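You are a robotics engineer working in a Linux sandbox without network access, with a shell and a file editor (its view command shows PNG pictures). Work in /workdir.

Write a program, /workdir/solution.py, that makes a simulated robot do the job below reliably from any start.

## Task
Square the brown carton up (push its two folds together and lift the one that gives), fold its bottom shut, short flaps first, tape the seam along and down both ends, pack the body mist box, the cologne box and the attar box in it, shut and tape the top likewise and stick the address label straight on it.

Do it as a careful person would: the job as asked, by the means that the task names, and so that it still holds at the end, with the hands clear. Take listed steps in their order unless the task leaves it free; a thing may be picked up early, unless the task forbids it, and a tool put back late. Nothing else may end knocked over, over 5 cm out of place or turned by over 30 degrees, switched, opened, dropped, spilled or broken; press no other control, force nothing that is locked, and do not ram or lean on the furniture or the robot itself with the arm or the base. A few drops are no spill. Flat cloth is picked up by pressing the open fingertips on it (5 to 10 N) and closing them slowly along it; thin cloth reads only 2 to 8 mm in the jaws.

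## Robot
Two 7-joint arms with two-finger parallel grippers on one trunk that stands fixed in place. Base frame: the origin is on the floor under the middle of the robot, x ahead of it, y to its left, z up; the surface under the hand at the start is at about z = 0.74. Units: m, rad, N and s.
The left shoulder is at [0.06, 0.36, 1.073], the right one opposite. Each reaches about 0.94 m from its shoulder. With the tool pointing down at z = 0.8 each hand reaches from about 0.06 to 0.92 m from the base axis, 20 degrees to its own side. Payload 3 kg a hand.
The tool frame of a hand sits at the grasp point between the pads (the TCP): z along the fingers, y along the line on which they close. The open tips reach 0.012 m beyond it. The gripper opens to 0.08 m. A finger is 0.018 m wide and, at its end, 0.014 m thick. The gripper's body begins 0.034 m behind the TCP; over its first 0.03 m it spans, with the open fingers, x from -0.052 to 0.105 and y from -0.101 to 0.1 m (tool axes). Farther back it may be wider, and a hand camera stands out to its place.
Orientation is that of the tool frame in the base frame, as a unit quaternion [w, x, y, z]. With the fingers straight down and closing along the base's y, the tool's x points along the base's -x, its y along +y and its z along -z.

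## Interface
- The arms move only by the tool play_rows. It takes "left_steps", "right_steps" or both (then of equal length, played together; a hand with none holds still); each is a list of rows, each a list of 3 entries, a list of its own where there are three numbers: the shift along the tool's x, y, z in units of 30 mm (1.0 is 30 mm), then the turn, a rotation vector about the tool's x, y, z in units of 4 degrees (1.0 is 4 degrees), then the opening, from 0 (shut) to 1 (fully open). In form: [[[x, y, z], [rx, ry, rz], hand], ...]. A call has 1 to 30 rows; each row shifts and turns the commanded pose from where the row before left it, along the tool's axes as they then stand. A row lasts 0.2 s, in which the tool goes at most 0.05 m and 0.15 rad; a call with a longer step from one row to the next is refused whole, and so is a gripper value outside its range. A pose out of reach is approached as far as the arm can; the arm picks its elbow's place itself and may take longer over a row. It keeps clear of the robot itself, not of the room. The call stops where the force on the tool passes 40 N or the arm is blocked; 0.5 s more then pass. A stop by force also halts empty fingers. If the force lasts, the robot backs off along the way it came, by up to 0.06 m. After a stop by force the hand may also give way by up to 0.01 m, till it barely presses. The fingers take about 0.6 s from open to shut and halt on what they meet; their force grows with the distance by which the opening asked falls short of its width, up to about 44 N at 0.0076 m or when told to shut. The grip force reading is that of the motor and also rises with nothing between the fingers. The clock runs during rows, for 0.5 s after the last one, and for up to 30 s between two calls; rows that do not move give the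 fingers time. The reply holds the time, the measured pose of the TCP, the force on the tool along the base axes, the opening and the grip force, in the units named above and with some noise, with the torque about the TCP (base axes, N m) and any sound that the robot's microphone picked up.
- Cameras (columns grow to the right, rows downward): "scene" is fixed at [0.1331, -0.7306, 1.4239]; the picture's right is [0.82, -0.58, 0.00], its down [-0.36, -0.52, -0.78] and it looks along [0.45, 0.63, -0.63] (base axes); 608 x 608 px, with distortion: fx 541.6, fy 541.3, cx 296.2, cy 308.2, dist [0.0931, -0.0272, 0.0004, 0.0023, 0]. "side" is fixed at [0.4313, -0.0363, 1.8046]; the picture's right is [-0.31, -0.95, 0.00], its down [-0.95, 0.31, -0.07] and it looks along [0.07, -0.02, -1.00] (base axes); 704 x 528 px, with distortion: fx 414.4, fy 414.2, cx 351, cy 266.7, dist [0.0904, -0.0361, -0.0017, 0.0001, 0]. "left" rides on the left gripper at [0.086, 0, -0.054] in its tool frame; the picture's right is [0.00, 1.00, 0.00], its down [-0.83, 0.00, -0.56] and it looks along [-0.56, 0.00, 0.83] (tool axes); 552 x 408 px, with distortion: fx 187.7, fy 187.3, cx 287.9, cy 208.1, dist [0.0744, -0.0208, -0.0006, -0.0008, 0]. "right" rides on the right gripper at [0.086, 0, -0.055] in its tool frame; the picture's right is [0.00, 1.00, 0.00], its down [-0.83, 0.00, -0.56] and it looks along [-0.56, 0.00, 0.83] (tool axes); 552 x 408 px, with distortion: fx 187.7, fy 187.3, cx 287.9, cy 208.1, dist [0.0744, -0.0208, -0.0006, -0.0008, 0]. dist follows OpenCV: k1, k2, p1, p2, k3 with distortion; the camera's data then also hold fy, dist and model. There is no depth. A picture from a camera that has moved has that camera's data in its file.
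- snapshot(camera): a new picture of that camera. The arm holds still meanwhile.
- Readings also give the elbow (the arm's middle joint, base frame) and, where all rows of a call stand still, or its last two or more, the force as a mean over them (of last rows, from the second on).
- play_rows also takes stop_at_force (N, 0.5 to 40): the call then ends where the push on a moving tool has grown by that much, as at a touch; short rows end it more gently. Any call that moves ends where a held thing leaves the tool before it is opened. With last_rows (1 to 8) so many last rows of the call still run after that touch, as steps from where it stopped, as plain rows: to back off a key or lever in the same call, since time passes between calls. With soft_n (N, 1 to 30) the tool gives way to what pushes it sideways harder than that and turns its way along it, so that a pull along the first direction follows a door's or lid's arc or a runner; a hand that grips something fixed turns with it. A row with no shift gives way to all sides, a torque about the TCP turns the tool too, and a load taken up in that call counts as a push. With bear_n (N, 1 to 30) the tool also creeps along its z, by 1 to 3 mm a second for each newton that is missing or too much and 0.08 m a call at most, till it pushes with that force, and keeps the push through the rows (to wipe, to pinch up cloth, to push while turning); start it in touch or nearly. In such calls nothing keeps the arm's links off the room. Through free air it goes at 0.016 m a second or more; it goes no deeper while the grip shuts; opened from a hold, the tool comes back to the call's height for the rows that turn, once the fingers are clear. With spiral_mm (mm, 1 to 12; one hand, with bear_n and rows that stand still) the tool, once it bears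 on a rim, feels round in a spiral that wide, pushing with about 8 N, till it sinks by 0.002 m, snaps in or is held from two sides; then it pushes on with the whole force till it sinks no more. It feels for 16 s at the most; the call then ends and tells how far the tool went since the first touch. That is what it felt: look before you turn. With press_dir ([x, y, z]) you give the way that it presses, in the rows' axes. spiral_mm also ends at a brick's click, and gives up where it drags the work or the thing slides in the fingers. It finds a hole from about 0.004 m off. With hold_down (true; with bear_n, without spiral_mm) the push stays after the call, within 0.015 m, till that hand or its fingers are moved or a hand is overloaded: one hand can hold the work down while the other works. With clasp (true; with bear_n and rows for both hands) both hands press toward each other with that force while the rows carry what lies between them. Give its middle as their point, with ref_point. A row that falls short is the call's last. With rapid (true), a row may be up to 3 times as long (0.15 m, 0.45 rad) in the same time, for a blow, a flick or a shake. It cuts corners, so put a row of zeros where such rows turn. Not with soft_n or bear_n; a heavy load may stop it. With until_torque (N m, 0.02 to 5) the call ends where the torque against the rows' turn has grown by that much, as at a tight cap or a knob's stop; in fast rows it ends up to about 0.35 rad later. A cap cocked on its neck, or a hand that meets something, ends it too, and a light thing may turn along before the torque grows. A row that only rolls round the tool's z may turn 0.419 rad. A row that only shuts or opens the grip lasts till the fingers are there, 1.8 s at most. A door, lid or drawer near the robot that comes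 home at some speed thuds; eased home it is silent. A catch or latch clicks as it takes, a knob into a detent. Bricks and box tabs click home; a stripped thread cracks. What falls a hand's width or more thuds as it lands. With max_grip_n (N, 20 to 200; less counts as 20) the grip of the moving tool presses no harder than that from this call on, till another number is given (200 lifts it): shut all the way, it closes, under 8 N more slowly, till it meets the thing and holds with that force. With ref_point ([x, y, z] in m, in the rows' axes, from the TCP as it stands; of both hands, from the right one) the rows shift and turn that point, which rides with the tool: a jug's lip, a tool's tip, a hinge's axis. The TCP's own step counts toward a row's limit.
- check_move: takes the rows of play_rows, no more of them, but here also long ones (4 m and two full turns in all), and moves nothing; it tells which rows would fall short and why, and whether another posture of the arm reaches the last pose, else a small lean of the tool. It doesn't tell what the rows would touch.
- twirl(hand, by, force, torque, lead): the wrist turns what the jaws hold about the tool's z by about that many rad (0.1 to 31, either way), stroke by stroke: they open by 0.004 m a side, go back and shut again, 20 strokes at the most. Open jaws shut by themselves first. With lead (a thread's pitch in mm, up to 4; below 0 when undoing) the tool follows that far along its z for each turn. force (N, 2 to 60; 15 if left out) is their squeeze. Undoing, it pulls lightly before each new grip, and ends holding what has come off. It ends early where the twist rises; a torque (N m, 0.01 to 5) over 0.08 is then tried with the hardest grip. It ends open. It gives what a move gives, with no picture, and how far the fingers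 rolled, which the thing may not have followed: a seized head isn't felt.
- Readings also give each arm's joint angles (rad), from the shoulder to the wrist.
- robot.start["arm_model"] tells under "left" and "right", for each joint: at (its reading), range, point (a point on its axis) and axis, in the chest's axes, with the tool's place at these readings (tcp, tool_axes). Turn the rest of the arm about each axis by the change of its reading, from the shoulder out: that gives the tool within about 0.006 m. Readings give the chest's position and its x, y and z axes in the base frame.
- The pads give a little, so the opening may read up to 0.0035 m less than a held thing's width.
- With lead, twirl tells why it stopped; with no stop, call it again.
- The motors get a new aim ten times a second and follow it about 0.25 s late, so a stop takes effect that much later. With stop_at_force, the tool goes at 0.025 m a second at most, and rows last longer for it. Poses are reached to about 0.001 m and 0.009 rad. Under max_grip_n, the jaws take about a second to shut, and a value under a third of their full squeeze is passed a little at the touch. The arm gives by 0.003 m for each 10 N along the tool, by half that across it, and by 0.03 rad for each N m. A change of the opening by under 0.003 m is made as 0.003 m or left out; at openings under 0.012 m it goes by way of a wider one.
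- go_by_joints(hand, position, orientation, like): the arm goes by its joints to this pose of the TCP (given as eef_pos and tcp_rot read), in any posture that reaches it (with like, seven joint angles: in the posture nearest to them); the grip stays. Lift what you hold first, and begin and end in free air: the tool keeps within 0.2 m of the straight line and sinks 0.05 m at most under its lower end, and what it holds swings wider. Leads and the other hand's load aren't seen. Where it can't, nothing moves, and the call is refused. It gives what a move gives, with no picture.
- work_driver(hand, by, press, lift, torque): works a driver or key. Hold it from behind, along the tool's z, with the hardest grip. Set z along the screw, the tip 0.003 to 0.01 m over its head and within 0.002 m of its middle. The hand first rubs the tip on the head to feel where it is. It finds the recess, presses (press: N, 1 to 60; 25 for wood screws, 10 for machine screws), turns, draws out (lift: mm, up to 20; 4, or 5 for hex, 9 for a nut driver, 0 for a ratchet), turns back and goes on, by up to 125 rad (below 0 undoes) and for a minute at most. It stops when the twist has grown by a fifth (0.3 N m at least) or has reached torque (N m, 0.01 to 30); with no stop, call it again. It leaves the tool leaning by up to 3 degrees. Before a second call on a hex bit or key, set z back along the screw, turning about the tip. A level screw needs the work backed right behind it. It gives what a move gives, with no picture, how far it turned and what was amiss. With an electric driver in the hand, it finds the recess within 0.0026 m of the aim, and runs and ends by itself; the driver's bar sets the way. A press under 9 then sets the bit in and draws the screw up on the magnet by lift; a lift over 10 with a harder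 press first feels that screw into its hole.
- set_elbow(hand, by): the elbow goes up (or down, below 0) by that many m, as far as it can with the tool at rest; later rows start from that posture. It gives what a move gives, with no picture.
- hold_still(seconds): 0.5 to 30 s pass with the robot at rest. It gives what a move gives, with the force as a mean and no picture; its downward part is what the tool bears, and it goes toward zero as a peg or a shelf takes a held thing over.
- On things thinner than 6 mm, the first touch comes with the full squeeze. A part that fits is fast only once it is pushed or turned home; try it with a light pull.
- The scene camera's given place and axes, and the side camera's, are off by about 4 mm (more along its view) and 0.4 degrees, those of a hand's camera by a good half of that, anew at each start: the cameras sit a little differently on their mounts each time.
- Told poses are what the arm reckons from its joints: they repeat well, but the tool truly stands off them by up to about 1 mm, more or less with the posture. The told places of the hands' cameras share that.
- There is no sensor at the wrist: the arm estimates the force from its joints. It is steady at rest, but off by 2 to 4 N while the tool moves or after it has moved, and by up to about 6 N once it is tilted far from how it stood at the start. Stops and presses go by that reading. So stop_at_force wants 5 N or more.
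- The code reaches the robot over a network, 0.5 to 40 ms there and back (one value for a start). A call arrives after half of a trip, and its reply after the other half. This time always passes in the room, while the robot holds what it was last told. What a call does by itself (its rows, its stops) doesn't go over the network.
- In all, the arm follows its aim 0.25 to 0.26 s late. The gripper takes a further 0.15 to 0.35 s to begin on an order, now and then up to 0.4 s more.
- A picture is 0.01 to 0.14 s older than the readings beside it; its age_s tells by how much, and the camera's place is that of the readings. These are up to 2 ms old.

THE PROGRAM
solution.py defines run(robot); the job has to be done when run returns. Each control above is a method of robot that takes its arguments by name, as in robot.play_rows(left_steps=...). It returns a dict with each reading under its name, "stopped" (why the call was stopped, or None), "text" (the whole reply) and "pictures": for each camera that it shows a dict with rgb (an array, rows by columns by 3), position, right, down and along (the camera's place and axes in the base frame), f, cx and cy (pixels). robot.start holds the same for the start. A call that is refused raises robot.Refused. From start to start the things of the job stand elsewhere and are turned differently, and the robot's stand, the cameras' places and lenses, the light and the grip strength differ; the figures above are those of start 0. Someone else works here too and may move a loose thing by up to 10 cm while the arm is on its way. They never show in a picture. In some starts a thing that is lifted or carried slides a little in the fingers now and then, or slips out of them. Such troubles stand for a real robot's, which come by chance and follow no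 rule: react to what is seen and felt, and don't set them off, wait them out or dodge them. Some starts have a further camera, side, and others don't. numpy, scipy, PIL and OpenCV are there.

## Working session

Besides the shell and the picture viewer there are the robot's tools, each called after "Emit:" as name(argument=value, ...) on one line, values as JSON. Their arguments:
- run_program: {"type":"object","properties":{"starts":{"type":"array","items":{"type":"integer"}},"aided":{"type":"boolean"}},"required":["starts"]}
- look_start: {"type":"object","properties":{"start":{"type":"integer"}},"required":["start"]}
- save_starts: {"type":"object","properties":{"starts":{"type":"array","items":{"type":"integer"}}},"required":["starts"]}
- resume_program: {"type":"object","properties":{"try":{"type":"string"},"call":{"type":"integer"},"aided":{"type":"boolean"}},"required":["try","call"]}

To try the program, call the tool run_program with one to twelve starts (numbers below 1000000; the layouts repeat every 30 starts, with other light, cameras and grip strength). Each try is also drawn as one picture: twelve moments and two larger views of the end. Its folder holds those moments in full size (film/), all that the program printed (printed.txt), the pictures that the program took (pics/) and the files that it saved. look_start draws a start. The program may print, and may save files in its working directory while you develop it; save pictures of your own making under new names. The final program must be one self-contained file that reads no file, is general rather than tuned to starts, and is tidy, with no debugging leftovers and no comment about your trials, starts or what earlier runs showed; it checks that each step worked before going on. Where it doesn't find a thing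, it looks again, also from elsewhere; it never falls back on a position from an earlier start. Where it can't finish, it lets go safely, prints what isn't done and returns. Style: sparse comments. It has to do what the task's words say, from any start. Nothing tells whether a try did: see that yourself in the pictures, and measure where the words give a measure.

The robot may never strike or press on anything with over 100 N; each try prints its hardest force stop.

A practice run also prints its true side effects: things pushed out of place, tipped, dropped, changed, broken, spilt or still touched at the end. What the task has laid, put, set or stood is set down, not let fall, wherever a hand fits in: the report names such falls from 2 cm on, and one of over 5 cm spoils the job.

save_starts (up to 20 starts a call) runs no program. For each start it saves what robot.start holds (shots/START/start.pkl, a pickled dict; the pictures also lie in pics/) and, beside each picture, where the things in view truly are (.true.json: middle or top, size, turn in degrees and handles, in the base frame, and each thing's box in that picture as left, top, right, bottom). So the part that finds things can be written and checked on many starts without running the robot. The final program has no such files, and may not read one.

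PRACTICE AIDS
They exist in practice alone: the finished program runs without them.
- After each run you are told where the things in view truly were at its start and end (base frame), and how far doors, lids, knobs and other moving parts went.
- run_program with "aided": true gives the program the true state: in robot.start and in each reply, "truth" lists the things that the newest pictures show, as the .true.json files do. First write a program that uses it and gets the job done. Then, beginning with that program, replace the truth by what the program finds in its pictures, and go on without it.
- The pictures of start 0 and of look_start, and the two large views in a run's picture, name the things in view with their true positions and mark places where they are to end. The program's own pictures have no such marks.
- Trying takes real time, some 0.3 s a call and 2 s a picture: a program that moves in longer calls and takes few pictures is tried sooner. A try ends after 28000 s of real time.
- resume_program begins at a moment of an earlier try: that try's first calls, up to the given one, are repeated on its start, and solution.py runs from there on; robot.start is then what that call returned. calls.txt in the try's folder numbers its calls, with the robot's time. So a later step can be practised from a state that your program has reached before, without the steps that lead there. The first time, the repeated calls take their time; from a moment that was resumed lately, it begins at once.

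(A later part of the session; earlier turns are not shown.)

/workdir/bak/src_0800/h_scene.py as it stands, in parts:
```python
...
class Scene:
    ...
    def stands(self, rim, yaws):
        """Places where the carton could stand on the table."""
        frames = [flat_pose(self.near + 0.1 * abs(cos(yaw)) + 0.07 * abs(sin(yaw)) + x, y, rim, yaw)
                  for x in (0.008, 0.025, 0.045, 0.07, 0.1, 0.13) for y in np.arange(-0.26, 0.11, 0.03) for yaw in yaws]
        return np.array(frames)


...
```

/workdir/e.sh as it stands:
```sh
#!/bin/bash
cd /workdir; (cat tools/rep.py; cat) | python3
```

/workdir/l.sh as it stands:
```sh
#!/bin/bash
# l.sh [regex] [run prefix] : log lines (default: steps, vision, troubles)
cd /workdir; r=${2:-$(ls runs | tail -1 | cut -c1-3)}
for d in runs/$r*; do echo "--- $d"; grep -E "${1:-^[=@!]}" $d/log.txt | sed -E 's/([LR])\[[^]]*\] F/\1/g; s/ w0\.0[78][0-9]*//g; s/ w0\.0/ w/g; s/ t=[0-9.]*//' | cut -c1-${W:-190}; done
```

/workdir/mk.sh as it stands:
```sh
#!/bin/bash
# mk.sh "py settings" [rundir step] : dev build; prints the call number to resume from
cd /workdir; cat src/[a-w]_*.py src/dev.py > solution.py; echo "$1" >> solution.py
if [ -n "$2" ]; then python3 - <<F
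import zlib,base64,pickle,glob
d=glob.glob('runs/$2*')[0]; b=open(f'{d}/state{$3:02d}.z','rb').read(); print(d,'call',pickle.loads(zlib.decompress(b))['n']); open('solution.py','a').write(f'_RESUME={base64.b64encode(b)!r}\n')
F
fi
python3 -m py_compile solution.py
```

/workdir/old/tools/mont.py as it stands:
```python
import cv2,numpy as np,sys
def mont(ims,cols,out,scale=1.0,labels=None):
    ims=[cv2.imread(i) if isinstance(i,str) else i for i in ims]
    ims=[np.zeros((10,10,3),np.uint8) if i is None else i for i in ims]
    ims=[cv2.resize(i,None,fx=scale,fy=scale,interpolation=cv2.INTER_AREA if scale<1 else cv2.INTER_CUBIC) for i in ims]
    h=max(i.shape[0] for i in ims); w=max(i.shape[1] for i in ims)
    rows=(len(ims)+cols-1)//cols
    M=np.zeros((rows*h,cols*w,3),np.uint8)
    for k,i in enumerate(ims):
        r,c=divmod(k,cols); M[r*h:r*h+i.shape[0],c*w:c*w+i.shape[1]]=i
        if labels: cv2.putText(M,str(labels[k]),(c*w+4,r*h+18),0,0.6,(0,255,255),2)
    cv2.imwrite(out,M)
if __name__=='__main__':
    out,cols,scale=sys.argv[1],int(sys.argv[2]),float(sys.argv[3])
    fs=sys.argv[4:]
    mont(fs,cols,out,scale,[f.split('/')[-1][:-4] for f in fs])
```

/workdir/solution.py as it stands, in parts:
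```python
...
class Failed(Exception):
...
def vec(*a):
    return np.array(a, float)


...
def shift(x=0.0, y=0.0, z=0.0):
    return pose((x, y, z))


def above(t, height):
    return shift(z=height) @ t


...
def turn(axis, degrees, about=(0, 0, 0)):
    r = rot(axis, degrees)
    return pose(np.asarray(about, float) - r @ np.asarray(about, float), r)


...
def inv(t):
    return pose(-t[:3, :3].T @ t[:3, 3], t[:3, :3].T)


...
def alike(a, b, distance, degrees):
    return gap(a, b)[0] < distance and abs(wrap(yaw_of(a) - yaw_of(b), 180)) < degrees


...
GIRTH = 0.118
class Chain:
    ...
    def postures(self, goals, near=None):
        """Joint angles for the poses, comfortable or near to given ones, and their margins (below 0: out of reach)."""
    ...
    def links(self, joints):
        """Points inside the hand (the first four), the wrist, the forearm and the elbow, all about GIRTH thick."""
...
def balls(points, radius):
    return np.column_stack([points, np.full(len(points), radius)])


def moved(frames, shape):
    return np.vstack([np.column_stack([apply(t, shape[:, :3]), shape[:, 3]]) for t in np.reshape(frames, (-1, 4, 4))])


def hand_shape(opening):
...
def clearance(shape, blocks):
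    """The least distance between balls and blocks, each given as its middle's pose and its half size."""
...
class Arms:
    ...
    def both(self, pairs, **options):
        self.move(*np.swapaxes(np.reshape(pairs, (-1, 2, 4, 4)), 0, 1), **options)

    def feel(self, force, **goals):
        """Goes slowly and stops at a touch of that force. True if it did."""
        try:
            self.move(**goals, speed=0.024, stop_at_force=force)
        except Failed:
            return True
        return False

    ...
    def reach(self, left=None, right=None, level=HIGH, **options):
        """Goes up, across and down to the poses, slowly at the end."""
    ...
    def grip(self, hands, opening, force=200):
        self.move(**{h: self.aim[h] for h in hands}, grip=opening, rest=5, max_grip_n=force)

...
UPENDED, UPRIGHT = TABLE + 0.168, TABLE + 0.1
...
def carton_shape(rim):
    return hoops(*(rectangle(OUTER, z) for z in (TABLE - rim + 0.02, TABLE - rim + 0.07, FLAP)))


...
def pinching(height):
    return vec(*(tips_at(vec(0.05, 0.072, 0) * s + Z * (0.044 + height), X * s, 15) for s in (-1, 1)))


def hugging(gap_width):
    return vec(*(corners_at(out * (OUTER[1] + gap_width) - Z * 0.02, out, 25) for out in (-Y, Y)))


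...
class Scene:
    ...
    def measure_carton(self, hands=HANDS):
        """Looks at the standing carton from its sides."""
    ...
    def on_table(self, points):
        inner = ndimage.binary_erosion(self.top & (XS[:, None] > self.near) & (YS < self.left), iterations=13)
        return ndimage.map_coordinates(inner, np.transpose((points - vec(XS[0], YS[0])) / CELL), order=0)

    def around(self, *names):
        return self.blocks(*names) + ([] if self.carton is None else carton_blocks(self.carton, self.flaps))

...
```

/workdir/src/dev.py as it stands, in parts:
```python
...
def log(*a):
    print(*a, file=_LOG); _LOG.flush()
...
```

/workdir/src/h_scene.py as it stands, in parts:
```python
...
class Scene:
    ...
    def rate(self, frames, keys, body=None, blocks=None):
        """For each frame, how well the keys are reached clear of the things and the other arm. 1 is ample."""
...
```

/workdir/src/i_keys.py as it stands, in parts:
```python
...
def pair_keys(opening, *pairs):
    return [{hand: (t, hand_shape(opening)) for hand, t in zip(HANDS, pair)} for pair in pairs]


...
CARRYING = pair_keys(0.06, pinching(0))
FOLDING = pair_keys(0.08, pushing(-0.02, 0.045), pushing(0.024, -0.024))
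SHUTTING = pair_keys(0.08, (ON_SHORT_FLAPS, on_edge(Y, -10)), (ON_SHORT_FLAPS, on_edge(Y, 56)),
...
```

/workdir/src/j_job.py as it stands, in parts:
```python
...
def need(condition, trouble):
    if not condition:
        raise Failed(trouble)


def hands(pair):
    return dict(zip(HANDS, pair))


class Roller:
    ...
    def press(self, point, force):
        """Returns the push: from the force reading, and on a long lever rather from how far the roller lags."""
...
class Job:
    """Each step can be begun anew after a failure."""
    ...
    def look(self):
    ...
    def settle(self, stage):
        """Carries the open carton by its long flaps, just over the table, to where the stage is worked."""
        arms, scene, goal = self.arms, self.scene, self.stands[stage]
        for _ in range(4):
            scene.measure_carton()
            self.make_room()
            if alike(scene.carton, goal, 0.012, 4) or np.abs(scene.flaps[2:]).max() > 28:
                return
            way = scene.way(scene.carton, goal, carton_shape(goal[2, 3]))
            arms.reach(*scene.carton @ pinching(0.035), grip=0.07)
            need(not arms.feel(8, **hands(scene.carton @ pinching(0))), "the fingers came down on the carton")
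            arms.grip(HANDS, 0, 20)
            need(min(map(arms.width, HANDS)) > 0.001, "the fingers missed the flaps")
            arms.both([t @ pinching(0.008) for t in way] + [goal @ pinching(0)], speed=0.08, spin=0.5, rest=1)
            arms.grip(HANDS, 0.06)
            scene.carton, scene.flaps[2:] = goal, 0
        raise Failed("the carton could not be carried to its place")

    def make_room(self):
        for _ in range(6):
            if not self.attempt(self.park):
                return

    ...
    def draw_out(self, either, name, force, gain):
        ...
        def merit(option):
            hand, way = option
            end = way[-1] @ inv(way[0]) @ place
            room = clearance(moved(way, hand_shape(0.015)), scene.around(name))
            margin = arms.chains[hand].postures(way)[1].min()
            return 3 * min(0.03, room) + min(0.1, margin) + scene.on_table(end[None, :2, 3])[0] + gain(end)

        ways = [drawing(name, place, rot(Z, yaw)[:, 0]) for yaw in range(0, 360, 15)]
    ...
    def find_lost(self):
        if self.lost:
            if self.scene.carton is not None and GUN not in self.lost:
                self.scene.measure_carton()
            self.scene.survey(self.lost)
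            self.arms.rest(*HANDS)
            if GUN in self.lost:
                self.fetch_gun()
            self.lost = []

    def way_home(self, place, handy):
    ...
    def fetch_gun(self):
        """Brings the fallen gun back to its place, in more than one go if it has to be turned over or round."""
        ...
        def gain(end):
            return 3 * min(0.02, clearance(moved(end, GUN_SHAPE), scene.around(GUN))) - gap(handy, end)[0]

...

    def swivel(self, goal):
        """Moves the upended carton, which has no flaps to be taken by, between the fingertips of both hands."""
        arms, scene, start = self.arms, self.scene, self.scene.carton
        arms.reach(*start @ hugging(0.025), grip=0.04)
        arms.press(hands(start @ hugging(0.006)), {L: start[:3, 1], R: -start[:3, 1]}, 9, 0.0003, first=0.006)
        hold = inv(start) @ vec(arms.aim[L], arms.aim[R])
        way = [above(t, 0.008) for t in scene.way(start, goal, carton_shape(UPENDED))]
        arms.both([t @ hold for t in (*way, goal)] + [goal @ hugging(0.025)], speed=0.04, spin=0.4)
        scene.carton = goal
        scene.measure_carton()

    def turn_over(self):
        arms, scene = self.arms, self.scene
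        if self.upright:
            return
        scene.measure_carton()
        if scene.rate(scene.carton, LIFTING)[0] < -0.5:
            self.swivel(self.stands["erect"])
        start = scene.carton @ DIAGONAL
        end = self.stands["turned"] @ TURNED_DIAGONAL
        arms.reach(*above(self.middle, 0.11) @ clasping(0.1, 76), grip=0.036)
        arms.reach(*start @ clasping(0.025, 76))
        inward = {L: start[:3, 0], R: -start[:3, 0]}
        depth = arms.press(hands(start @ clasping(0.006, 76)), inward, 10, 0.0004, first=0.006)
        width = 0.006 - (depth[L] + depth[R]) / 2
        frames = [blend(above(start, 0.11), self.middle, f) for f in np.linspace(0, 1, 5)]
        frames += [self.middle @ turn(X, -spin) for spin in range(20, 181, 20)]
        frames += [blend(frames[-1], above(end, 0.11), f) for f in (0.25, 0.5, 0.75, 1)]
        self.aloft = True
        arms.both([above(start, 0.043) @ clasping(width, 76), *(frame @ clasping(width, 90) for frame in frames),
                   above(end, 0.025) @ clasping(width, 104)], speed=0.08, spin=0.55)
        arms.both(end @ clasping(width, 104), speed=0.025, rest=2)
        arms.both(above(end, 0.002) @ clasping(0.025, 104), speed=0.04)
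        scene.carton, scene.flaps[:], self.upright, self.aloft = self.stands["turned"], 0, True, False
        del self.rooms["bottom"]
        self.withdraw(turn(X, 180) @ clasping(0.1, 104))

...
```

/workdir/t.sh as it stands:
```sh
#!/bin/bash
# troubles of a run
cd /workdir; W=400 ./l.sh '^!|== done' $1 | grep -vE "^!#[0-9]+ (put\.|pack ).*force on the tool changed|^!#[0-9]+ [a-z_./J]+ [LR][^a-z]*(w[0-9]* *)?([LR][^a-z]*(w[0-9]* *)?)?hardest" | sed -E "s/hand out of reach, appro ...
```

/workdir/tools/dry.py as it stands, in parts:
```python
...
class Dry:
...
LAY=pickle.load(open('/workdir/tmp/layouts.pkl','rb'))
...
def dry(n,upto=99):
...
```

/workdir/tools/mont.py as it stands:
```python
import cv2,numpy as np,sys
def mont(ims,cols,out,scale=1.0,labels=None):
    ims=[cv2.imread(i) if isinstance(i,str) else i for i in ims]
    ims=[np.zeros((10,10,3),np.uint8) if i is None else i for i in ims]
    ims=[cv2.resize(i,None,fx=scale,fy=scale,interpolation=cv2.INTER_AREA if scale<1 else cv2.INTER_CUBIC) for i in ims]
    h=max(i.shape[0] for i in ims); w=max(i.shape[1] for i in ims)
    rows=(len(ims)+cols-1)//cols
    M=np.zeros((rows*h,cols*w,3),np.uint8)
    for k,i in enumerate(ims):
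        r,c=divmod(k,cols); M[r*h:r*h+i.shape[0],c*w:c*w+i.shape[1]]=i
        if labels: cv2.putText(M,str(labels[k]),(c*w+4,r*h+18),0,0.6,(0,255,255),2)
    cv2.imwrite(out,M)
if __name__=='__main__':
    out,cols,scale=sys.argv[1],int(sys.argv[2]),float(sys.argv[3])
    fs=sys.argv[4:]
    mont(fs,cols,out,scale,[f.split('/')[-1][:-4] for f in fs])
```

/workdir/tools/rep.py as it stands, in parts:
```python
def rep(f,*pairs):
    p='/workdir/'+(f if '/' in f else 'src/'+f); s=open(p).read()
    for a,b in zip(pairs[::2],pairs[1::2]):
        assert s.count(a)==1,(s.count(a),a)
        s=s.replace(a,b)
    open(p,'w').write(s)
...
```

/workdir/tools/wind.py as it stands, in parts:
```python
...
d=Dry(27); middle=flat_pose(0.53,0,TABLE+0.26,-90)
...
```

```bash
cd /workdir && ./e.sh <<'E'
rep('j_job.py','''        """Carries the open carton by its long flaps, just over the table, to where the stage is worked."""
        arms, scene, goal = self.arms, self.scene, self.stands[stage]
        for _ in range(4):
            scene.measure_carton()
            self.make_room()
            if alike(scene.carton, goal, 0.012, 4) or np.abs(scene.flaps[2:]).max() > 28:
                return
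            way = scene.way(scene.carton, goal, carton_shape(goal[2, 3]))
            arms.reach(*scene.carton @ pinching(0.035), grip=0.07)
            need(not arms.feel(8, **hands(scene.carton @ pinching(0))), "the fingers came down on the carton")
            arms.grip(HANDS, 0, 20)
            need(min(map(arms.width, HANDS)) > 0.001, "the fingers missed the flaps")
            arms.both([t @ pinching(0.008) for t in way] + [goal @ pinching(0)], speed=0.08, spin=0.5, rest=1)
            arms.grip(HANDS, 0.06)
            scene.carton, scene.flaps[2:] = goal, 0
        raise Failed("the carton could not be carried to its place")
''','''        """Brings the carton to where the stage is worked."""
        scene, goal = self.scene, self.stands[stage]
        for _ in range(4):
            scene.measure_carton()
            self.make_room()
            if np.abs(scene.flaps[2:]).max() <= 28 and not alike(scene.carton, goal, 0.012, 4):
                self.carry_by_flaps(goal)
            elif scene.flaps[2:].min() > 28 and not alike(scene.carton, goal, 0.022, 8):
                self.carry_by_walls(goal)
            else:
                return
        raise Failed("the carton could not be carried to its place")

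    def carry_by_flaps(self, goal):
        arms, scene = self.arms, self.scene
        way = scene.way(scene.carton, goal, carton_shape(goal[2, 3]))
        arms.reach(*scene.carton @ pinching(0.035), grip=0.07)
        need(not arms.feel(8, **hands(scene.carton @ pinching(0))), "the fingers came down on the carton")
        arms.grip(HANDS, 0, 20)
        need(min(map(arms.width, HANDS)) > 0.001, "the fingers missed the flaps")
        arms.both([t @ pinching(0.008) for t in way] + [goal @ pinching(0)], speed=0.08, spin=0.5, rest=1)
        arms.grip(HANDS, 0.06)
        scene.carton, scene.flaps[2:] = goal, 0

    def carry_by_walls(self, goal):
        arms, scene, start = self.arms, self.scene, self.scene.carton
        arms.reach(*start @ hugging(0.025), grip=0.04)
        arms.press(hands(start @ hugging(0.006)), {L: start[:3, 1], R: -start[:3, 1]}, 9, 0.0003, first=0.006)
        hold = inv(start) @ vec(arms.aim[L], arms.aim[R])
        way = [above(t, 0.008) for t in scene.way(start, goal, carton_shape(goal[2, 3]))]
        arms.both([t @ hold for t in (*way, goal)] + [goal @ hugging(0.025)], speed=0.04, spin=0.4)
        scene.carton = goal
''','''    def swivel(self, goal):
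        """Moves the upended carton, which has no flaps to be taken by, between the fingertips of both hands."""
        arms, scene, start = self.arms, self.scene, self.scene.carton
        arms.reach(*start @ hugging(0.025), grip=0.04)
        arms.press(hands(start @ hugging(0.006)), {L: start[:3, 1], R: -start[:3, 1]}, 9, 0.0003, first=0.006)
        hold = inv(start) @ vec(arms.aim[L], arms.aim[R])
        way = [above(t, 0.008) for t in scene.way(start, goal, carton_shape(UPENDED))]
        arms.both([t @ hold for t in (*way, goal)] + [goal @ hugging(0.025)], speed=0.04, spin=0.4)
        scene.carton = goal
        scene.measure_carton()

''','','''            self.swivel(self.stands["erect"])
''','''            self.carry_by_walls(self.stands["erect"])
            scene.measure_carton()
''','''            room = clearance(moved(way, hand_shape(0.015)), scene.around(name))
            margin = arms.chains[hand].postures(way)[1].min()
            return 3 * min(0.03, room) + min(0.1, margin) + scene.on_table(end[None, :2, 3])[0] + gain(end)
''','''            joints, margins = arms.chains[hand].postures(way)
            arm = balls(np.vstack(arms.chains[hand].links(joints)[:, 4:]), GIRTH / 2)
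            room = clearance(np.vstack([moved(way, hand_shape(0.015)), arm]), scene.around(name))
            return 3 * min(0.03, room) + min(0.1, *margins) + scene.on_table(end[None, :2, 3])[0] + gain(end)
''','''                self.fetch_gun()
            self.lost = []''','''                self.fetch_gun()
                self.scene.measure_carton()
            self.lost = []''')
E
grep -n "swivel" -r tools src | head; cat > tmp/displace.py <<'E'
_fl = Job.fold_long
def _fl2(self):
    _fl(self); self.scene.measure_carton(); self.carry_by_walls(shift(-0.015, -0.035) @ self.scene.carton @ turn(Z, -7)); raise Failed('test')
Job.fold_long = _fl2
E
./mk.sh "_FAILS=10; _PEEK=(3,11)"; time OMP_NUM_THREADS=1 timeout 560 python3 tools/dryg.py 15 20 1 | head -20;  cat tmp/displace.py >> solution.py
```

```text
== side 1 1 of 14
1/7 side 1 (0.85,0.17,-10) goes 120 FAILED draw_out:284<fg l.body-K=-5
== side 0 1 of 3
1/10 side 0 (0.83,0.18,-302) goes 62  draw_out:282<fg r.body-K=-9 | draw_out:283<fg r.body-K=-11 | draw_out:284<fg r.body-K=-5
== side -1 0 of 13
real	0m56.748s
user	1m32.775s
sys	0m0.145s
```

Emit:
run_program(starts=[110,124,125,126], aided=true)

```text
start 110: the program ran to its end; ended at 1108 s after 623 calls; force stops 0; side effects: none; picture: runs/081_start110/film.png
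truly, at the start (base frame, m): brown carton middle [0.4, -0.184, 0.742], turned -87.0 degrees; body mist box middle [0.384, 0.006, 0.758], turned 175.0 degrees; brown carton inside top [0.355, -0.187, 0.813], turned -87.0 degrees; cologne box middle [0.557, 0.024, 0.758], turned -87.0 degrees; attar box middle [0.533, 0.162, 0.758], turned -67.0 degrees; address label middle [0.658, -0.17, 0.815], turned -99.0 degrees; brown carton back top flap middle [0.493, -0.319, 0.751], turned to 0.0 degrees (shut 90.0, open 0.0); brown carton right top flap middle [0.491, -0.35, 0.744], turned to -0.0 degrees (shut 90.0, open 0.0); brown carton back wall middle [0.407, -0.324, 0.751], turned to 178.0 degrees (shut 90.0, open 0.0); brown carton right wall middle [0.409, -0.354, 0.744], turned to 2.0 degrees (shut 90.0, open 0.0); brown carton front top flap middle [0.486, -0.18, 0.742], turned to 0.0 degrees (shut 90.0, open 0.0); brown carton left top flap middle [0.48, -0.15, 0.748], turned to 0.0 degrees (shut 90.0, open 0.0); label feeder middle [0.701, -0.177, 0.777], turned -99.0 degrees; brown carton back bottom flap middle [0.321, -0.328, 0.751], turned to 0.0 degrees (shut 90.0, open 0.0); brown carton left wall middle [0.398, -0.154, 0.748], turned to 2.0 degrees (shut 90.0, open 0.0); brown carton right bottom flap middle [0.326, -0.358, 0.744], turned to -0.0 degrees (shut 90.0, open 0.0)
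truly, at the end (base frame, m): brown carton middle [0.524, 0.017, 0.792], turned -176.0 degrees; body mist box middle [0.463, 0.095, 0.765], turned 0.0 degrees; brown carton inside top [0.519, 0.089, 0.748], turned -176.0 degrees; cologne box middle [0.575, 0.099, 0.765], turned 8.0 degrees; attar box middle [0.517, 0.104, 0.761], turned -178.0 degrees; address label middle [0.522, 0.056, 0.845], turned -86.0 degrees; brown carton back top flap middle [0.517, 0.125, 0.843], turned to 90.3 degrees (shut 90.0, open 0.0); brown carton back wall middle [0.514, 0.161, 0.792], turned to 90.1 degrees (shut 90.0, open 0.0); brown carton right top flap middle [0.453, 0.085, 0.839], turned to 90.0 degrees (shut 90.0, open 0.0); brown carton left top flap middle [0.585, 0.093, 0.839], turned to 90.0 degrees (shut 90.0, open 0.0); brown carton front top flap middle [0.521, 0.053, 0.843], turned to 90.3 degrees (shut 90.0, open 0.0); brown carton right wall middle [0.417, 0.082, 0.792], turned to 89.9 degrees (shut 90.0, open 0.0); brown carton left wall middle [0.621, 0.096, 0.792], turned to 89.9 degrees (shut 90.0, open 0.0); brown carton back bottom flap middle [0.517, 0.125, 0.742], turned to 90.0 degrees (shut 90.0, open 0.0); label feeder middle [0.701, -0.177, 0.777], turned -99.0 degrees; brown carton left bottom flap middle [0.585, 0.093, 0.745], turned to 89.7 degrees (shut 90.0, open 0.0)
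truly, parts that move: brown carton back top flap turns from 90 (shut) to 0 (open) degrees: 0 at the start, -78.8 to 90.3 on the way, 90.3 at the end; brown carton right top flap turns from 90 (shut) to 0 (open) degrees: -0 at the start, -98.2 to 140.6 on the way, 90 at the end; brown carton back wall turns from 90 (shut) to 0 (open) degrees: 178 at the start, 45.8 to 178 on the way, 90.1 at the end; brown carton right wall turns from 90 (shut) to 0 (open) degrees: 2 at the start, 2 to 134.2 on the way, 89.9 at the end; brown carton front top flap turns from 90 (shut) to 0 (open) degrees: 0 at the start, -78.9 to 90.4 on the way, 90.3 at the end; brown carton left top flap turns from 90 (shut) to 0 (open) degrees: 0 at the start, -97 to 140.7 on the way, 90 at the end; brown carton back bottom flap turns from 90 (shut) to 0 (open) degrees: 0 at the start, -1.4 to 90.4 on the way, 90 at the end; brown carton left wall turns from 90 (shut) to 0 (open) degrees: 2 at the start, 2 to 134.2 on the way, 89.9 at the end

start 124: the program ran to its end; ended at 1076 s after 605 calls; force stops 4, the hardest at 40 N; side effects: none; picture: runs/081_start124/film.png
truly, at the start (base frame, m): brown carton middle [0.492, -0.206, 0.742], turned -82.0 degrees; body mist box middle [0.388, 0.175, 0.758], turned -53.0 degrees; brown carton inside top [0.448, -0.212, 0.813], turned -82.0 degrees; cologne box middle [0.43, 0.029, 0.758], turned 114.0 degrees; attar box middle [0.596, 0.15, 0.758], turned -88.0 degrees; address label middle [0.607, 0.028, 0.815], turned -112.0 degrees; brown carton back top flap middle [0.596, -0.333, 0.751], turned to 0.0 degrees (shut 90.0, open 0.0); brown carton front top flap middle [0.578, -0.194, 0.742], turned to 0.0 degrees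 (shut 90.0, open 0.0); brown carton back wall middle [0.511, -0.345, 0.751], turned to 178.0 degrees (shut 90.0, open 0.0); brown carton right top flap middle [0.597, -0.363, 0.744], turned to -0.0 degrees (shut 90.0, open 0.0); brown carton left top flap middle [0.57, -0.165, 0.748], turned to 0.0 degrees (shut 90.0, open 0.0); brown carton right wall middle [0.515, -0.375, 0.744], turned to 2.0 degrees (shut 90.0, open 0.0); brown carton left wall middle [0.488, -0.176, 0.748], turned to 2.0 degrees (shut 90.0, open 0.0); label feeder middle [0.647, 0.012, 0.777], turned -112.0 degrees; brown carton back bottom flap middle [0.425, -0.356, 0.751], turned to 0.0 degrees (shut 90.0, open 0.0); brown carton front bottom flap middle [0.407, -0.218, 0.742], turned to 0.0 degrees (shut 90.0, open 0.0)
truly, at the end (base frame, m): brown carton middle [0.568, 0.101, 0.792], turned -179.0 degrees; body mist box middle [0.512, 0.178, 0.765], turned 178.0 degrees; brown carton inside top [0.567, 0.172, 0.748], turned -179.0 degrees; cologne box middle [0.623, 0.172, 0.765], turned -176.0 degrees; attar box middle [0.566, 0.179, 0.762], turned -1.0 degrees; address label middle [0.567, 0.051, 0.758], turned -115.0 degrees; brown carton back top flap middle [0.566, 0.218, 0.867], turned to 47.7 degrees (shut 90.0, open 0.0); brown carton right top flap middle [0.501, 0.171, 0.841], turned to 86.6 degrees (shut 90.0, open 0.0); brown carton front top flap middle [0.568, 0.127, 0.867], turned to 48.1 degrees (shut 90.0, open 0.0); brown carton back wall middle [0.565, 0.244, 0.792], turned to 90.1 degrees (shut 90.0, open 0.0); brown carton left top flap middle [0.633, 0.174, 0.841], turned to 86.5 degrees (shut 90.0, open 0.0); brown carton right wall middle [0.465, 0.17, 0.792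], turned to 89.9 degrees (shut 90.0, open 0.0); brown carton back bottom flap middle [0.566, 0.208, 0.742], turned to 90.0 degrees (shut 90.0, open 0.0); brown carton left wall middle [0.669, 0.175, 0.792], turned to 89.9 degrees (shut 90.0, open 0.0); brown carton front bottom flap middle [0.568, 0.136, 0.742], turned to 90.0 degrees (shut 90.0, open 0.0); brown carton left bottom flap middle [0.633, 0.174, 0.745], turned to 89.7 degrees (shut 90.0, open 0.0)
truly, parts that move: brown carton back top flap turns from 90 (shut) to 0 (open) degrees: 0 at the start, -78.3 to 87.1 on the way, 47.7 at the end; brown carton front top flap turns from 90 (shut) to 0 (open) degrees: 0 at the start, -79.6 to 88.5 on the way, 48.1 at the end; brown carton back wall turns from 90 (shut) to 0 (open) degrees: 178 at the start, 45.8 to 178 on the way, 90.1 at the end; brown carton right top flap turns from 90 (shut) to 0 (open) degrees: -0 at the start, -98.5 to 140.7 on the way, 86.6 at the end; brown carton left top flap turns from 90 (shut) to 0 (open) degrees: 0 at the start, -97.6 to 140.8 on the way, 86.5 at the end; brown carton right wall turns from 90 (shut) to 0 (open) degrees: 2 at the start, 2 to 134.2 on the way, 89.9 at the end; brown carton left wall turns from 90 (shut) to 0 (open) degrees: 2 at the start, 2 to 134.2 on the way, 89.9 at the end; brown carton back bottom flap turns from 90 (shut) to 0 (open) degrees: 0 at the start, -0.4 to 90.4 on the way, 90 at the end
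Stopped at 10 shutting and taping the top stopped in row 3 (right hand): the force on the tool passed its limit at 40 N (the readings are from

start 125: the program ran to its end; ended at 1031 s after 575 calls; force stops 5, the hardest at 42 N; side effects: body mist box was let fall 2 cm into its place; cologne box was let fall 3 cm into its place; attar box was let fall 2 cm into its place; picture: runs/081_start125/film.png
truly, at the start (base frame, m): brown carton middle [0.41, -0.046, 0.742], turned -93.0 degrees; body mist box middle [0.335, 0.321, 0.758], turned 100.0 degrees; brown carton inside top [0.366, -0.044, 0.813], turned -93.0 degrees; cologne box middle [0.381, 0.169, 0.758], turned 66.0 degrees; attar box middle [0.605, 0.269, 0.758], turned -42.0 degrees; address label middle [0.557, 0.061, 0.815], turned -76.0 degrees; carton leaflet middle [0.802, -0.116, 0.873], turned -89.0 degrees; brown carton back top flap middle [0.49, -0.19, 0.751], turned to 0.0 degrees (shut 90.0, open 0.0); brown carton right top flap middle [0.484, -0.22, 0.744], turned to -0.0 degrees (shut 90.0, open 0.0); brown carton front top flap middle [0.496, -0.051, 0.742], turned to 0.0 degrees (shut 90.0, open 0.0); label feeder middle [0.599, 0.072, 0.777], turned -76.0 degrees; brown carton left top flap middle [0.494, -0.02, 0.748], turned to 0.0 degrees (shut 90.0, open 0.0); brown carton back wall middle [0.404, -0.186, 0.751], turned to 178.0 degrees (shut 90.0, open 0.0); red tape gun middle [0.507, -0.434, 0.769], turned 4.0 degrees; brown carton right wall middle [0.402, -0.217, 0.744], turned to 2.0 degrees (shut 90.0, open 0.0); brown carton left wall middle [0.412, -0.016, 0.748], turned to 2.0 degrees (shut 90.0, open 0.0)
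truly, at the end (base frame, m): brown carton middle [0.53, 0.145, 0.792], turned -175.0 degrees; body mist box middle [0.469, 0.218, 0.765], turned 1.0 degrees; brown carton inside top [0.524, 0.216, 0.748], turned -175.0 degrees; cologne box middle [0.581, 0.228, 0.765], turned 10.0 degrees; attar box middle [0.524, 0.226, 0.762], turned 4.0 degrees; address label middle [0.557, 0.065, 0.815], turned -78.0 degrees; brown carton back top flap middle [0.521, 0.262, 0.867], turned to 47.9 degrees (shut 90.0, open 0.0); brown carton right top flap middle [0.458, 0.211, 0.841], turned to 86.5 degrees (shut 90.0, open 0.0); brown carton front top flap middle [0.528, 0.171, 0.867], turned to 48.1 degrees (shut 90.0, open 0.0); brown carton left top flap middle [0.59, 0.222, 0.841], turned to 86.5 degrees (shut 90.0, open 0.0); brown carton back wall middle [0.519, 0.288, 0.792], turned to 90.1 degrees (shut 90.0, open 0.0); brown carton right wall middle [0.423, 0.208, 0.792], turned to 89.9 degrees (shut 90.0, open 0.0); red tape gun middle [0.519, -0.436, 0.769], turned 3.0 degrees; brown carton left wall middle [0.626, 0.225, 0.792], turned to 89.9 degrees (shut 90.0, open 0.0); brown carton back bottom flap middle [0.521, 0.252, 0.742], turned to 90.0 degrees (shut 90.0, open 0.0); brown carton left bottom flap middle [0.59, 0.222, 0.745], turned to 89.7 degrees (shut 90.0, open 0.0)
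truly, parts that move: brown carton back top flap turns from 90 (shut) to 0 (open) degrees: 0 at the start, -79.1 to 87.3 on the way, 47.9 at the end; brown carton right top flap turns from 90 (shut) to 0 (open) degrees: -0 at the start, -99 to 140.7 on the way, 86.5 at the end; brown carton front top flap turns from 90 (shut) to 0 (open) degrees: 0 at the start, -78.5 to 89.2 on the way, 48.1 at the end; brown carton left top flap turns from 90 (shut) to 0 (open) degrees: 0 at the start, -98.9 to 140.7 on the way, 86.5 at the end; brown carton back wall turns from 90 (shut) to 0 (open) degrees: 178 at the start, 45.5 to 178 on the way, 90.1 at the end; brown carton right wall turns from 90 (shut) to 0 (open) degrees: 2 at the start, 2 to 134.5 on the way, 89.9 at the end; brown carton left wall turns from 90 (shut) to 0 (open) degrees: 2 at the start, 2 to 134.5 on the way, 89.9 at the end; brown carton right bottom flap turns from 90 (shut) to 0 (open) degrees: -0 at the start, -0 to 153.2 on the way, 89.7 at the end
Stopped at 10 shutting and taping the top stopped in row 2 (right hand): the force on the tool passed its limit at 40 N (the readings are from

start 126: the program ran to its end; ended at 1087 s after 600 calls; force stops 0; side effects: none; picture: runs/081_start126/film.png
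truly, at the start (base frame, m): brown carton middle [0.495, -0.24, 0.742], turned -90.0 degrees; body mist box middle [0.556, -0.054, 0.758], turned -161.0 degrees; brown carton inside top [0.45, -0.24, 0.813], turned -90.0 degrees; cologne box middle [0.635, 0.081, 0.758], turned -140.0 degrees; attar box middle [0.374, 0.044, 0.758], turned -153.0 degrees; address label middle [0.688, -0.11, 0.815], turned -90.0 degrees; brown carton left wall middle [0.495, -0.21, 0.748], turned to 2.0 degrees (shut 90.0, open 0.0); brown carton back wall middle [0.495, -0.38, 0.751], turned to 178.0 degrees (shut 90.0, open 0.0); brown carton front top flap middle [0.581, -0.24, 0.742], turned to 0.0 degrees (shut 90.0, open 0.0); brown carton left top flap middle [0.577, -0.21, 0.748], turned to 0.0 degrees (shut 90.0, open 0.0); brown carton back top flap middle [0.581, -0.38, 0.751], turned to 0.0 degrees (shut 90.0, open 0.0); brown carton right wall middle [0.495, -0.41, 0.744], turned to 2.0 degrees (shut 90.0, open 0.0); brown carton left bottom flap middle [0.412, -0.21, 0.748], turned to 0.0 degrees (shut 90.0, open 0.0); brown carton front bottom flap middle [0.409, -0.24, 0.742], turned to 0.0 degrees (shut 90.0, open 0.0); brown carton right top flap middle [0.577, -0.41, 0.744], turned to -0.0 degrees (shut 90.0, open 0.0); brown carton back bottom flap middle [0.409, -0.38, 0.751], turned to 0.0 degrees (shut 90.0, open 0.0)
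truly, at the end (base frame, m): brown carton middle [0.559, -0.022, 0.792], turned 176.0 degrees; body mist box middle [0.51, 0.061, 0.765], turned -7.0 degrees; cologne box middle [0.621, 0.048, 0.765], turned 179.0 degrees; attar box middle [0.566, 0.06, 0.761], turned 175.0 degrees; address label middle [0.56, 0.018, 0.845], turned -96.0 degrees; brown carton back top flap middle [0.568, 0.086, 0.843], turned to 90.3 degrees (shut 90.0, open 0.0); brown carton right top flap middle [0.499, 0.054, 0.839], turned to 89.9 degrees (shut 90.0, open 0.0); brown carton back wall middle [0.571, 0.122, 0.792], turned to 89.6 degrees (shut 90.0, open 0.0); brown carton right wall middle [0.463, 0.057, 0.792], turned to 90.4 degrees (shut 90.0, open 0.0); brown carton left top flap middle [0.631, 0.046, 0.839], turned to 89.9 degrees (shut 90.0, open 0.0); brown carton front top flap middle [0.562, 0.014, 0.843], turned to 90.2 degrees (shut 90.0, open 0.0); brown carton back bottom flap middle [0.568, 0.086, 0.742], turned to 90.0 degrees (shut 90.0, open 0.0)
truly, parts that move: brown carton left wall turns from 90 (shut) to 0 (open) degrees: 2 at the start, 2 to 133.9 on the way, 90.4 at the end; brown carton back wall turns from 90 (shut) to 0 (open) degrees: 178 at the start, 46.1 to 178 on the way, 89.6 at the end; brown carton front top flap turns from 90 (shut) to 0 (open) degrees: 0 at the start, -77.7 to 90.3 on the way, 90.2 at the end; brown carton left top flap turns from 90 (shut) to 0 (open) degrees: 0 at the start, -97.6 to 132.9 on the way, 89.9 at the end; brown carton back top flap turns from 90 (shut) to 0 (open) degrees: 0 at the start, -79.9 to 90.3 on the way, 90.3 at the end; brown carton right wall turns from 90 (shut) to 0 (open) degrees: 2 at the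 start, 2 to 133.9 on the way, 90.4 at the end; brown carton left bottom flap turns from 90 (shut) to 0 (open) degrees: 0 at the start, 0 to 153.5 on the way, 89.7 at the end; brown carton front bottom flap turns from 90 (shut) to 0 (open) degrees: 0 at the start, -1.3 to 90.4 on the way, 90 at the end
```

```bash
cd /workdir && W=190 ./t.sh 081 | head -40; python3 tools/mont.py /workdir/tmp/a.png 2 0.8 $(ls runs/081_start124/*fail* | sed -n 2p) $(ls runs/081_start125/*fail* | sed -n 2p)
```

```text
--- runs/081_start110
!#60 carry.put L[0,2,0] w114 SLIPded pose is now the measured one 
!FAILED SLIP park put carry rise
!FAILED test shut _fl2
!FAILED test shut _fl2
== done real 1486
--- runs/081_start124
!FAILED test shut _fl2
!FAILED test shut _fl2
!FAILED the carton could not be carried to its place shut settle
!#535 carry_by_walls.settle L[-1,1,-1] w399 R[0,0,0] w399 the force on the tool passed its limit at 40 N (the readings are from after the stop); the commanded pose is  | label=[588,50,778]y-
!FAILED the force on the tool passed its limit  shut settle carry_by_walls press
!#548 carry_by_walls.settle L[-1,1,-1] w399 R[1,2,2] w399 the force on the tool passed its limit at 40 N (the readings are from after the stop); the commanded pose is  | feeder=[646,12,777]y
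!FAILED the force on the tool passed its limit  shut settle carry_by_walls press
!#584 carry_by_walls.settle L[0,1,-1] w399 R[0,-1,-1] w399 the force on the tool passed its limit at 40 N (the readings are from after the stop); the commanded pose is 
!FAILED the force on the tool passed its limit shut settle carry_by_walls reach sink
!#598 carry_by_walls.settle L[-1,1,0] w399 R[-2,0,0] w399 the force on the tool passed its limit at 40 N (the readings are from after the stop); the commanded pose is  | label=[567,51,758]y-
!FAILED the force on the tool passed its limit  shut settle carry_by_walls press
!STOP 10 Failed('the force on the tool passed its limit at 40 N (the readings 
--- runs/081_start125
!#25 carry.put L[-2,1,1] w251 SLIP | body m=[717,435,758]y58t0
!FAILED SLIP park put carry travel
!FAILED test shut _fl2
!#315 go_by_joints REFUSED it found no way there; nothing moved
!FAILED test shut _fl2
!#489 carry_by_walls.settle L[-1,2,2] w399 R[2,-1,0] w399 the force on the tool passed its limit at 40 N (the readings are from after the stop); the commanded pose is  
!FAILED the force on the tool passed its limit  shut settle carry_by_walls press
!#514 carry_by_walls.settle L[-2,4,0] w399 R[1,-1,-1] w397 the force on the tool passed its limit at 42 N (the readings are from after the stop); the commanded pose is  
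!FAILED the force on the tool passed its limit  shut settle carry_by_walls press
!#541 carry_by_walls.settle L[-1,3,1] w399 R[-1,-3,2] w399 the force on the tool passed its limit at 40 N (the readings are from after the stop); the commanded pose is  
!FAILED the force on the tool passed its limit  shut settle carry_by_walls press
!#554 carry_by_walls.settle L[-1,3,1] w399 R[1,-2,-1] w399 the force on the tool passed its limit at 40 N (the readings are from after the stop); the commanded pose is  
!FAILED the force on the tool passed its limit  shut settle carry_by_walls press
!#567 carry_by_walls.settle L[-2,2,1] w399 R[2,-2,0] w399 the force on the tool passed its limit at 40 N (the readings are from after the stop); the commanded pose is  
!FAILED the force on the tool passed its limit  shut settle carry_by_walls press
!STOP 10 Failed('the force on the tool passed its limit at 40 N (the readings 
--- runs/081_start126
!FAILED test shut _fl2
!FAILED test shut _fl2
== done real 1445
```

View /workdir/tmp/a.png

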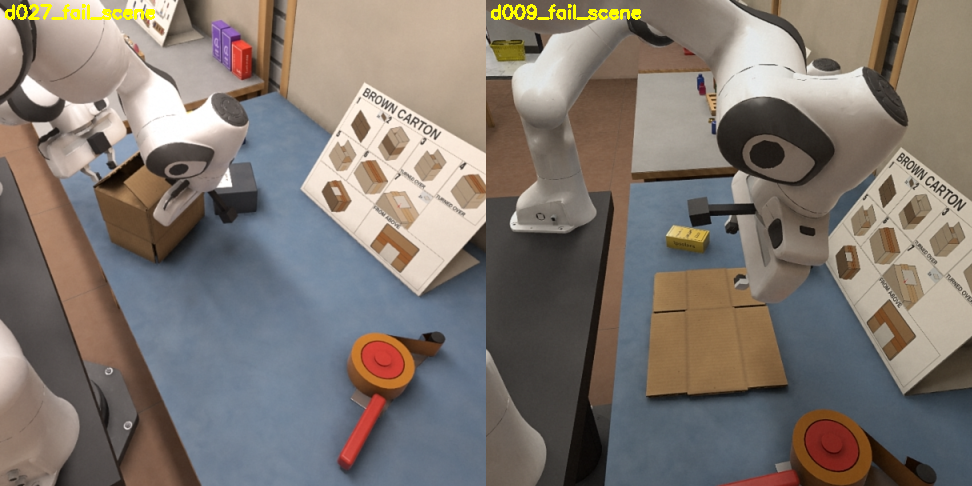

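```bash
cd /workdir && python3 tools/mont.py /workdir/tmp/a.png 2 0.9 $(ls runs/081_start124/*fail*png | sed -n 4p) $(ls runs/081_start125/*fail*png | sed -n 4p); grep -B5 -m1 "^!#489" runs/081_start125/log.txt | cut -c1-200; grep -n "BULK" -A4 src/g_looks.py | head -12
```

```text
pic 81 look_from.measure_carton left 
pic 82 look_from.measure_carton right 
@carton 82 s0.48 0.18 0.74 (0.523,0.216,-175) err -1,0,1.4 skew 1 [79, 82, 74, 64]
#487 carry_by_walls.settle t=887.0 L[0.5128,0.3267,1.0506] F[-3,2,1] w0.0399 R[0.5339,0.1045,1.0507] F[1,-1,0] w0.0401 
#488 carry_by_walls.settle t=889.5 L[0.5129,0.3269,0.8278] F[-1,2,1] w0.0399 R[0.5332,0.1043,0.8297] F[1,-2,5] w0.0397 
!#489 carry_by_walls.settle t=890.4 L[0.5134,0.318,0.8283] F[-1,2,2] w0.0399 R[0.5331,0.1101,0.83] F[2,-1,0] w0.0399 stopped in row 3 (right hand): the force on the tool passed its limit at 40 N (the 
83:BULK = {"flat carton": [(shift(z=0.005), FLAT + 0.005)],
84-        GUN: [(shift(-0.088, -0.0175, 0.022), (0.066, 0.012, 0.022)),
85-              (shift(0.036, 0.003, 0.029), (0.052, 0.06, 0.029)),
86-              (shift(0.115, -0.03, 0.029), (0.04, 0.033, 0.029))],
87-        "feeder": [(shift(0, 0.043, FEEDER / 2), (0.06, 0.059, FEEDER / 2)), (shift(z=FEEDER), LABEL + 0.002)],
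```

View /workdir/tmp/a.png

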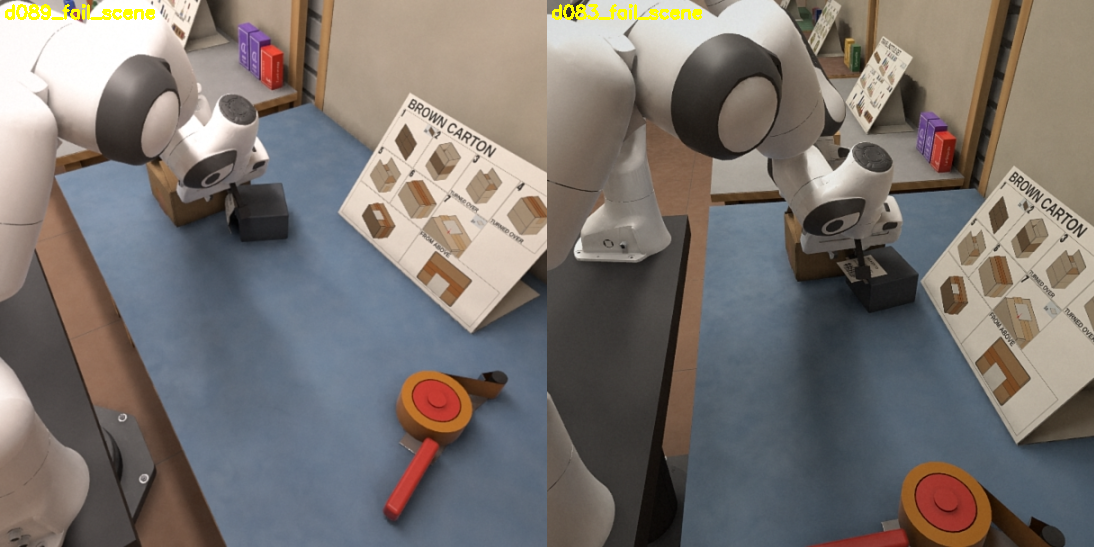

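```bash
cd /workdir && ./e.sh <<'E'
rep('j_job.py','''            if np.abs(scene.flaps[2:]).max() <= 28 and not alike(scene.carton, goal, 0.012, 4):
                self.carry_by_flaps(goal)
            elif scene.flaps[2:].min() > 28 and not alike(scene.carton, goal, 0.022, 8):
''','''            start, flaps = scene.carton, scene.flaps[2:]
            if np.abs(flaps).max() <= 28 and not alike(start, goal, 0.012, 4):
                self.carry_by_flaps(goal)
            elif min(flaps) > 28 and not alike(start, goal, 0.022, 8) and min(scene.rate([start, goal], HUGGING)) > 0.7:
''')
rep('i_keys.py','''FOLDING =''','''HUGGING = pair_keys(0.04, hugging(0), hugging(0.025))
FOLDING =''')
E
./mk.sh "_FAILS=10; _PEEK=(3,11)"; cat > tmp/t1.py <<'E'
import sys; _src=open('/workdir/tools/dry.py').read().split("if __name__==")[0]; exec(_src)
for n in 4,5,6,20:
    LAYOUT=LAY[n]; d=Dry(n); job=Job(d); d.job=job; d.step=0; job.look()
    print(n,[job.scene.rate([job.stands[s], shift(-0.015,-0.035)@job.stands[s]@turn(Z,-7)],HUGGING).round(2).tolist() for s in ('bottom','top')])
E
OMP_NUM_THREADS=1 python3 tmp/t1.py; awk 'length>120{print FILENAME": "FNR}' src/[a-w]_*.py; for d in runs/07[2379]_* runs/080_*; do python3 - $d <<'E'
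import re,sys,math
t=open(sys.argv[1]+'/log.txt').read(); m=re.search(r'^== 1 .*',t,re.M)[0]; S=re.findall(r'([a-z])\((.*?)\)',m); b,top=eval(S[0][1]),eval(S[3][1]); o=[]
for k,g in ((3,b),(10,top)):
    s=re.search(r'^== %d .*?(?=^== |\Z)'%k,t,re.M|re.S)
    if s:
        for c in re.findall(r'^@carton.*?\((.*?)\).*\[(.*)\]',s[0],re.M):
            x=eval(c[0]); f=eval(c[1])
            if min(f[2:])>28 and (math.dist(x[:2],g[:2])>0.018 or abs((x[2]-g[2]+180)%360-180)>6): o.append((k,round(math.dist(x[:2],g[:2])*1000),x[2]-g[2]))
if o: print(sys.argv[1],o[:4])
E
done
```

```text
4 [[0.75, 0.86], [1.0, 0.95]]
5 [[0.4, 0.52], [1.0, 0.92]]
6 [[0.82, 0.99], [1.0, 1.0]]
20 [[0.78, 0.92], [1.0, 1.0]]
runs/073_start105 [(3, 4, -7)]
runs/080_start110 [(3, 48, -8), (3, 50, -7), (3, 49, -8), (3, 49, -7)]
```

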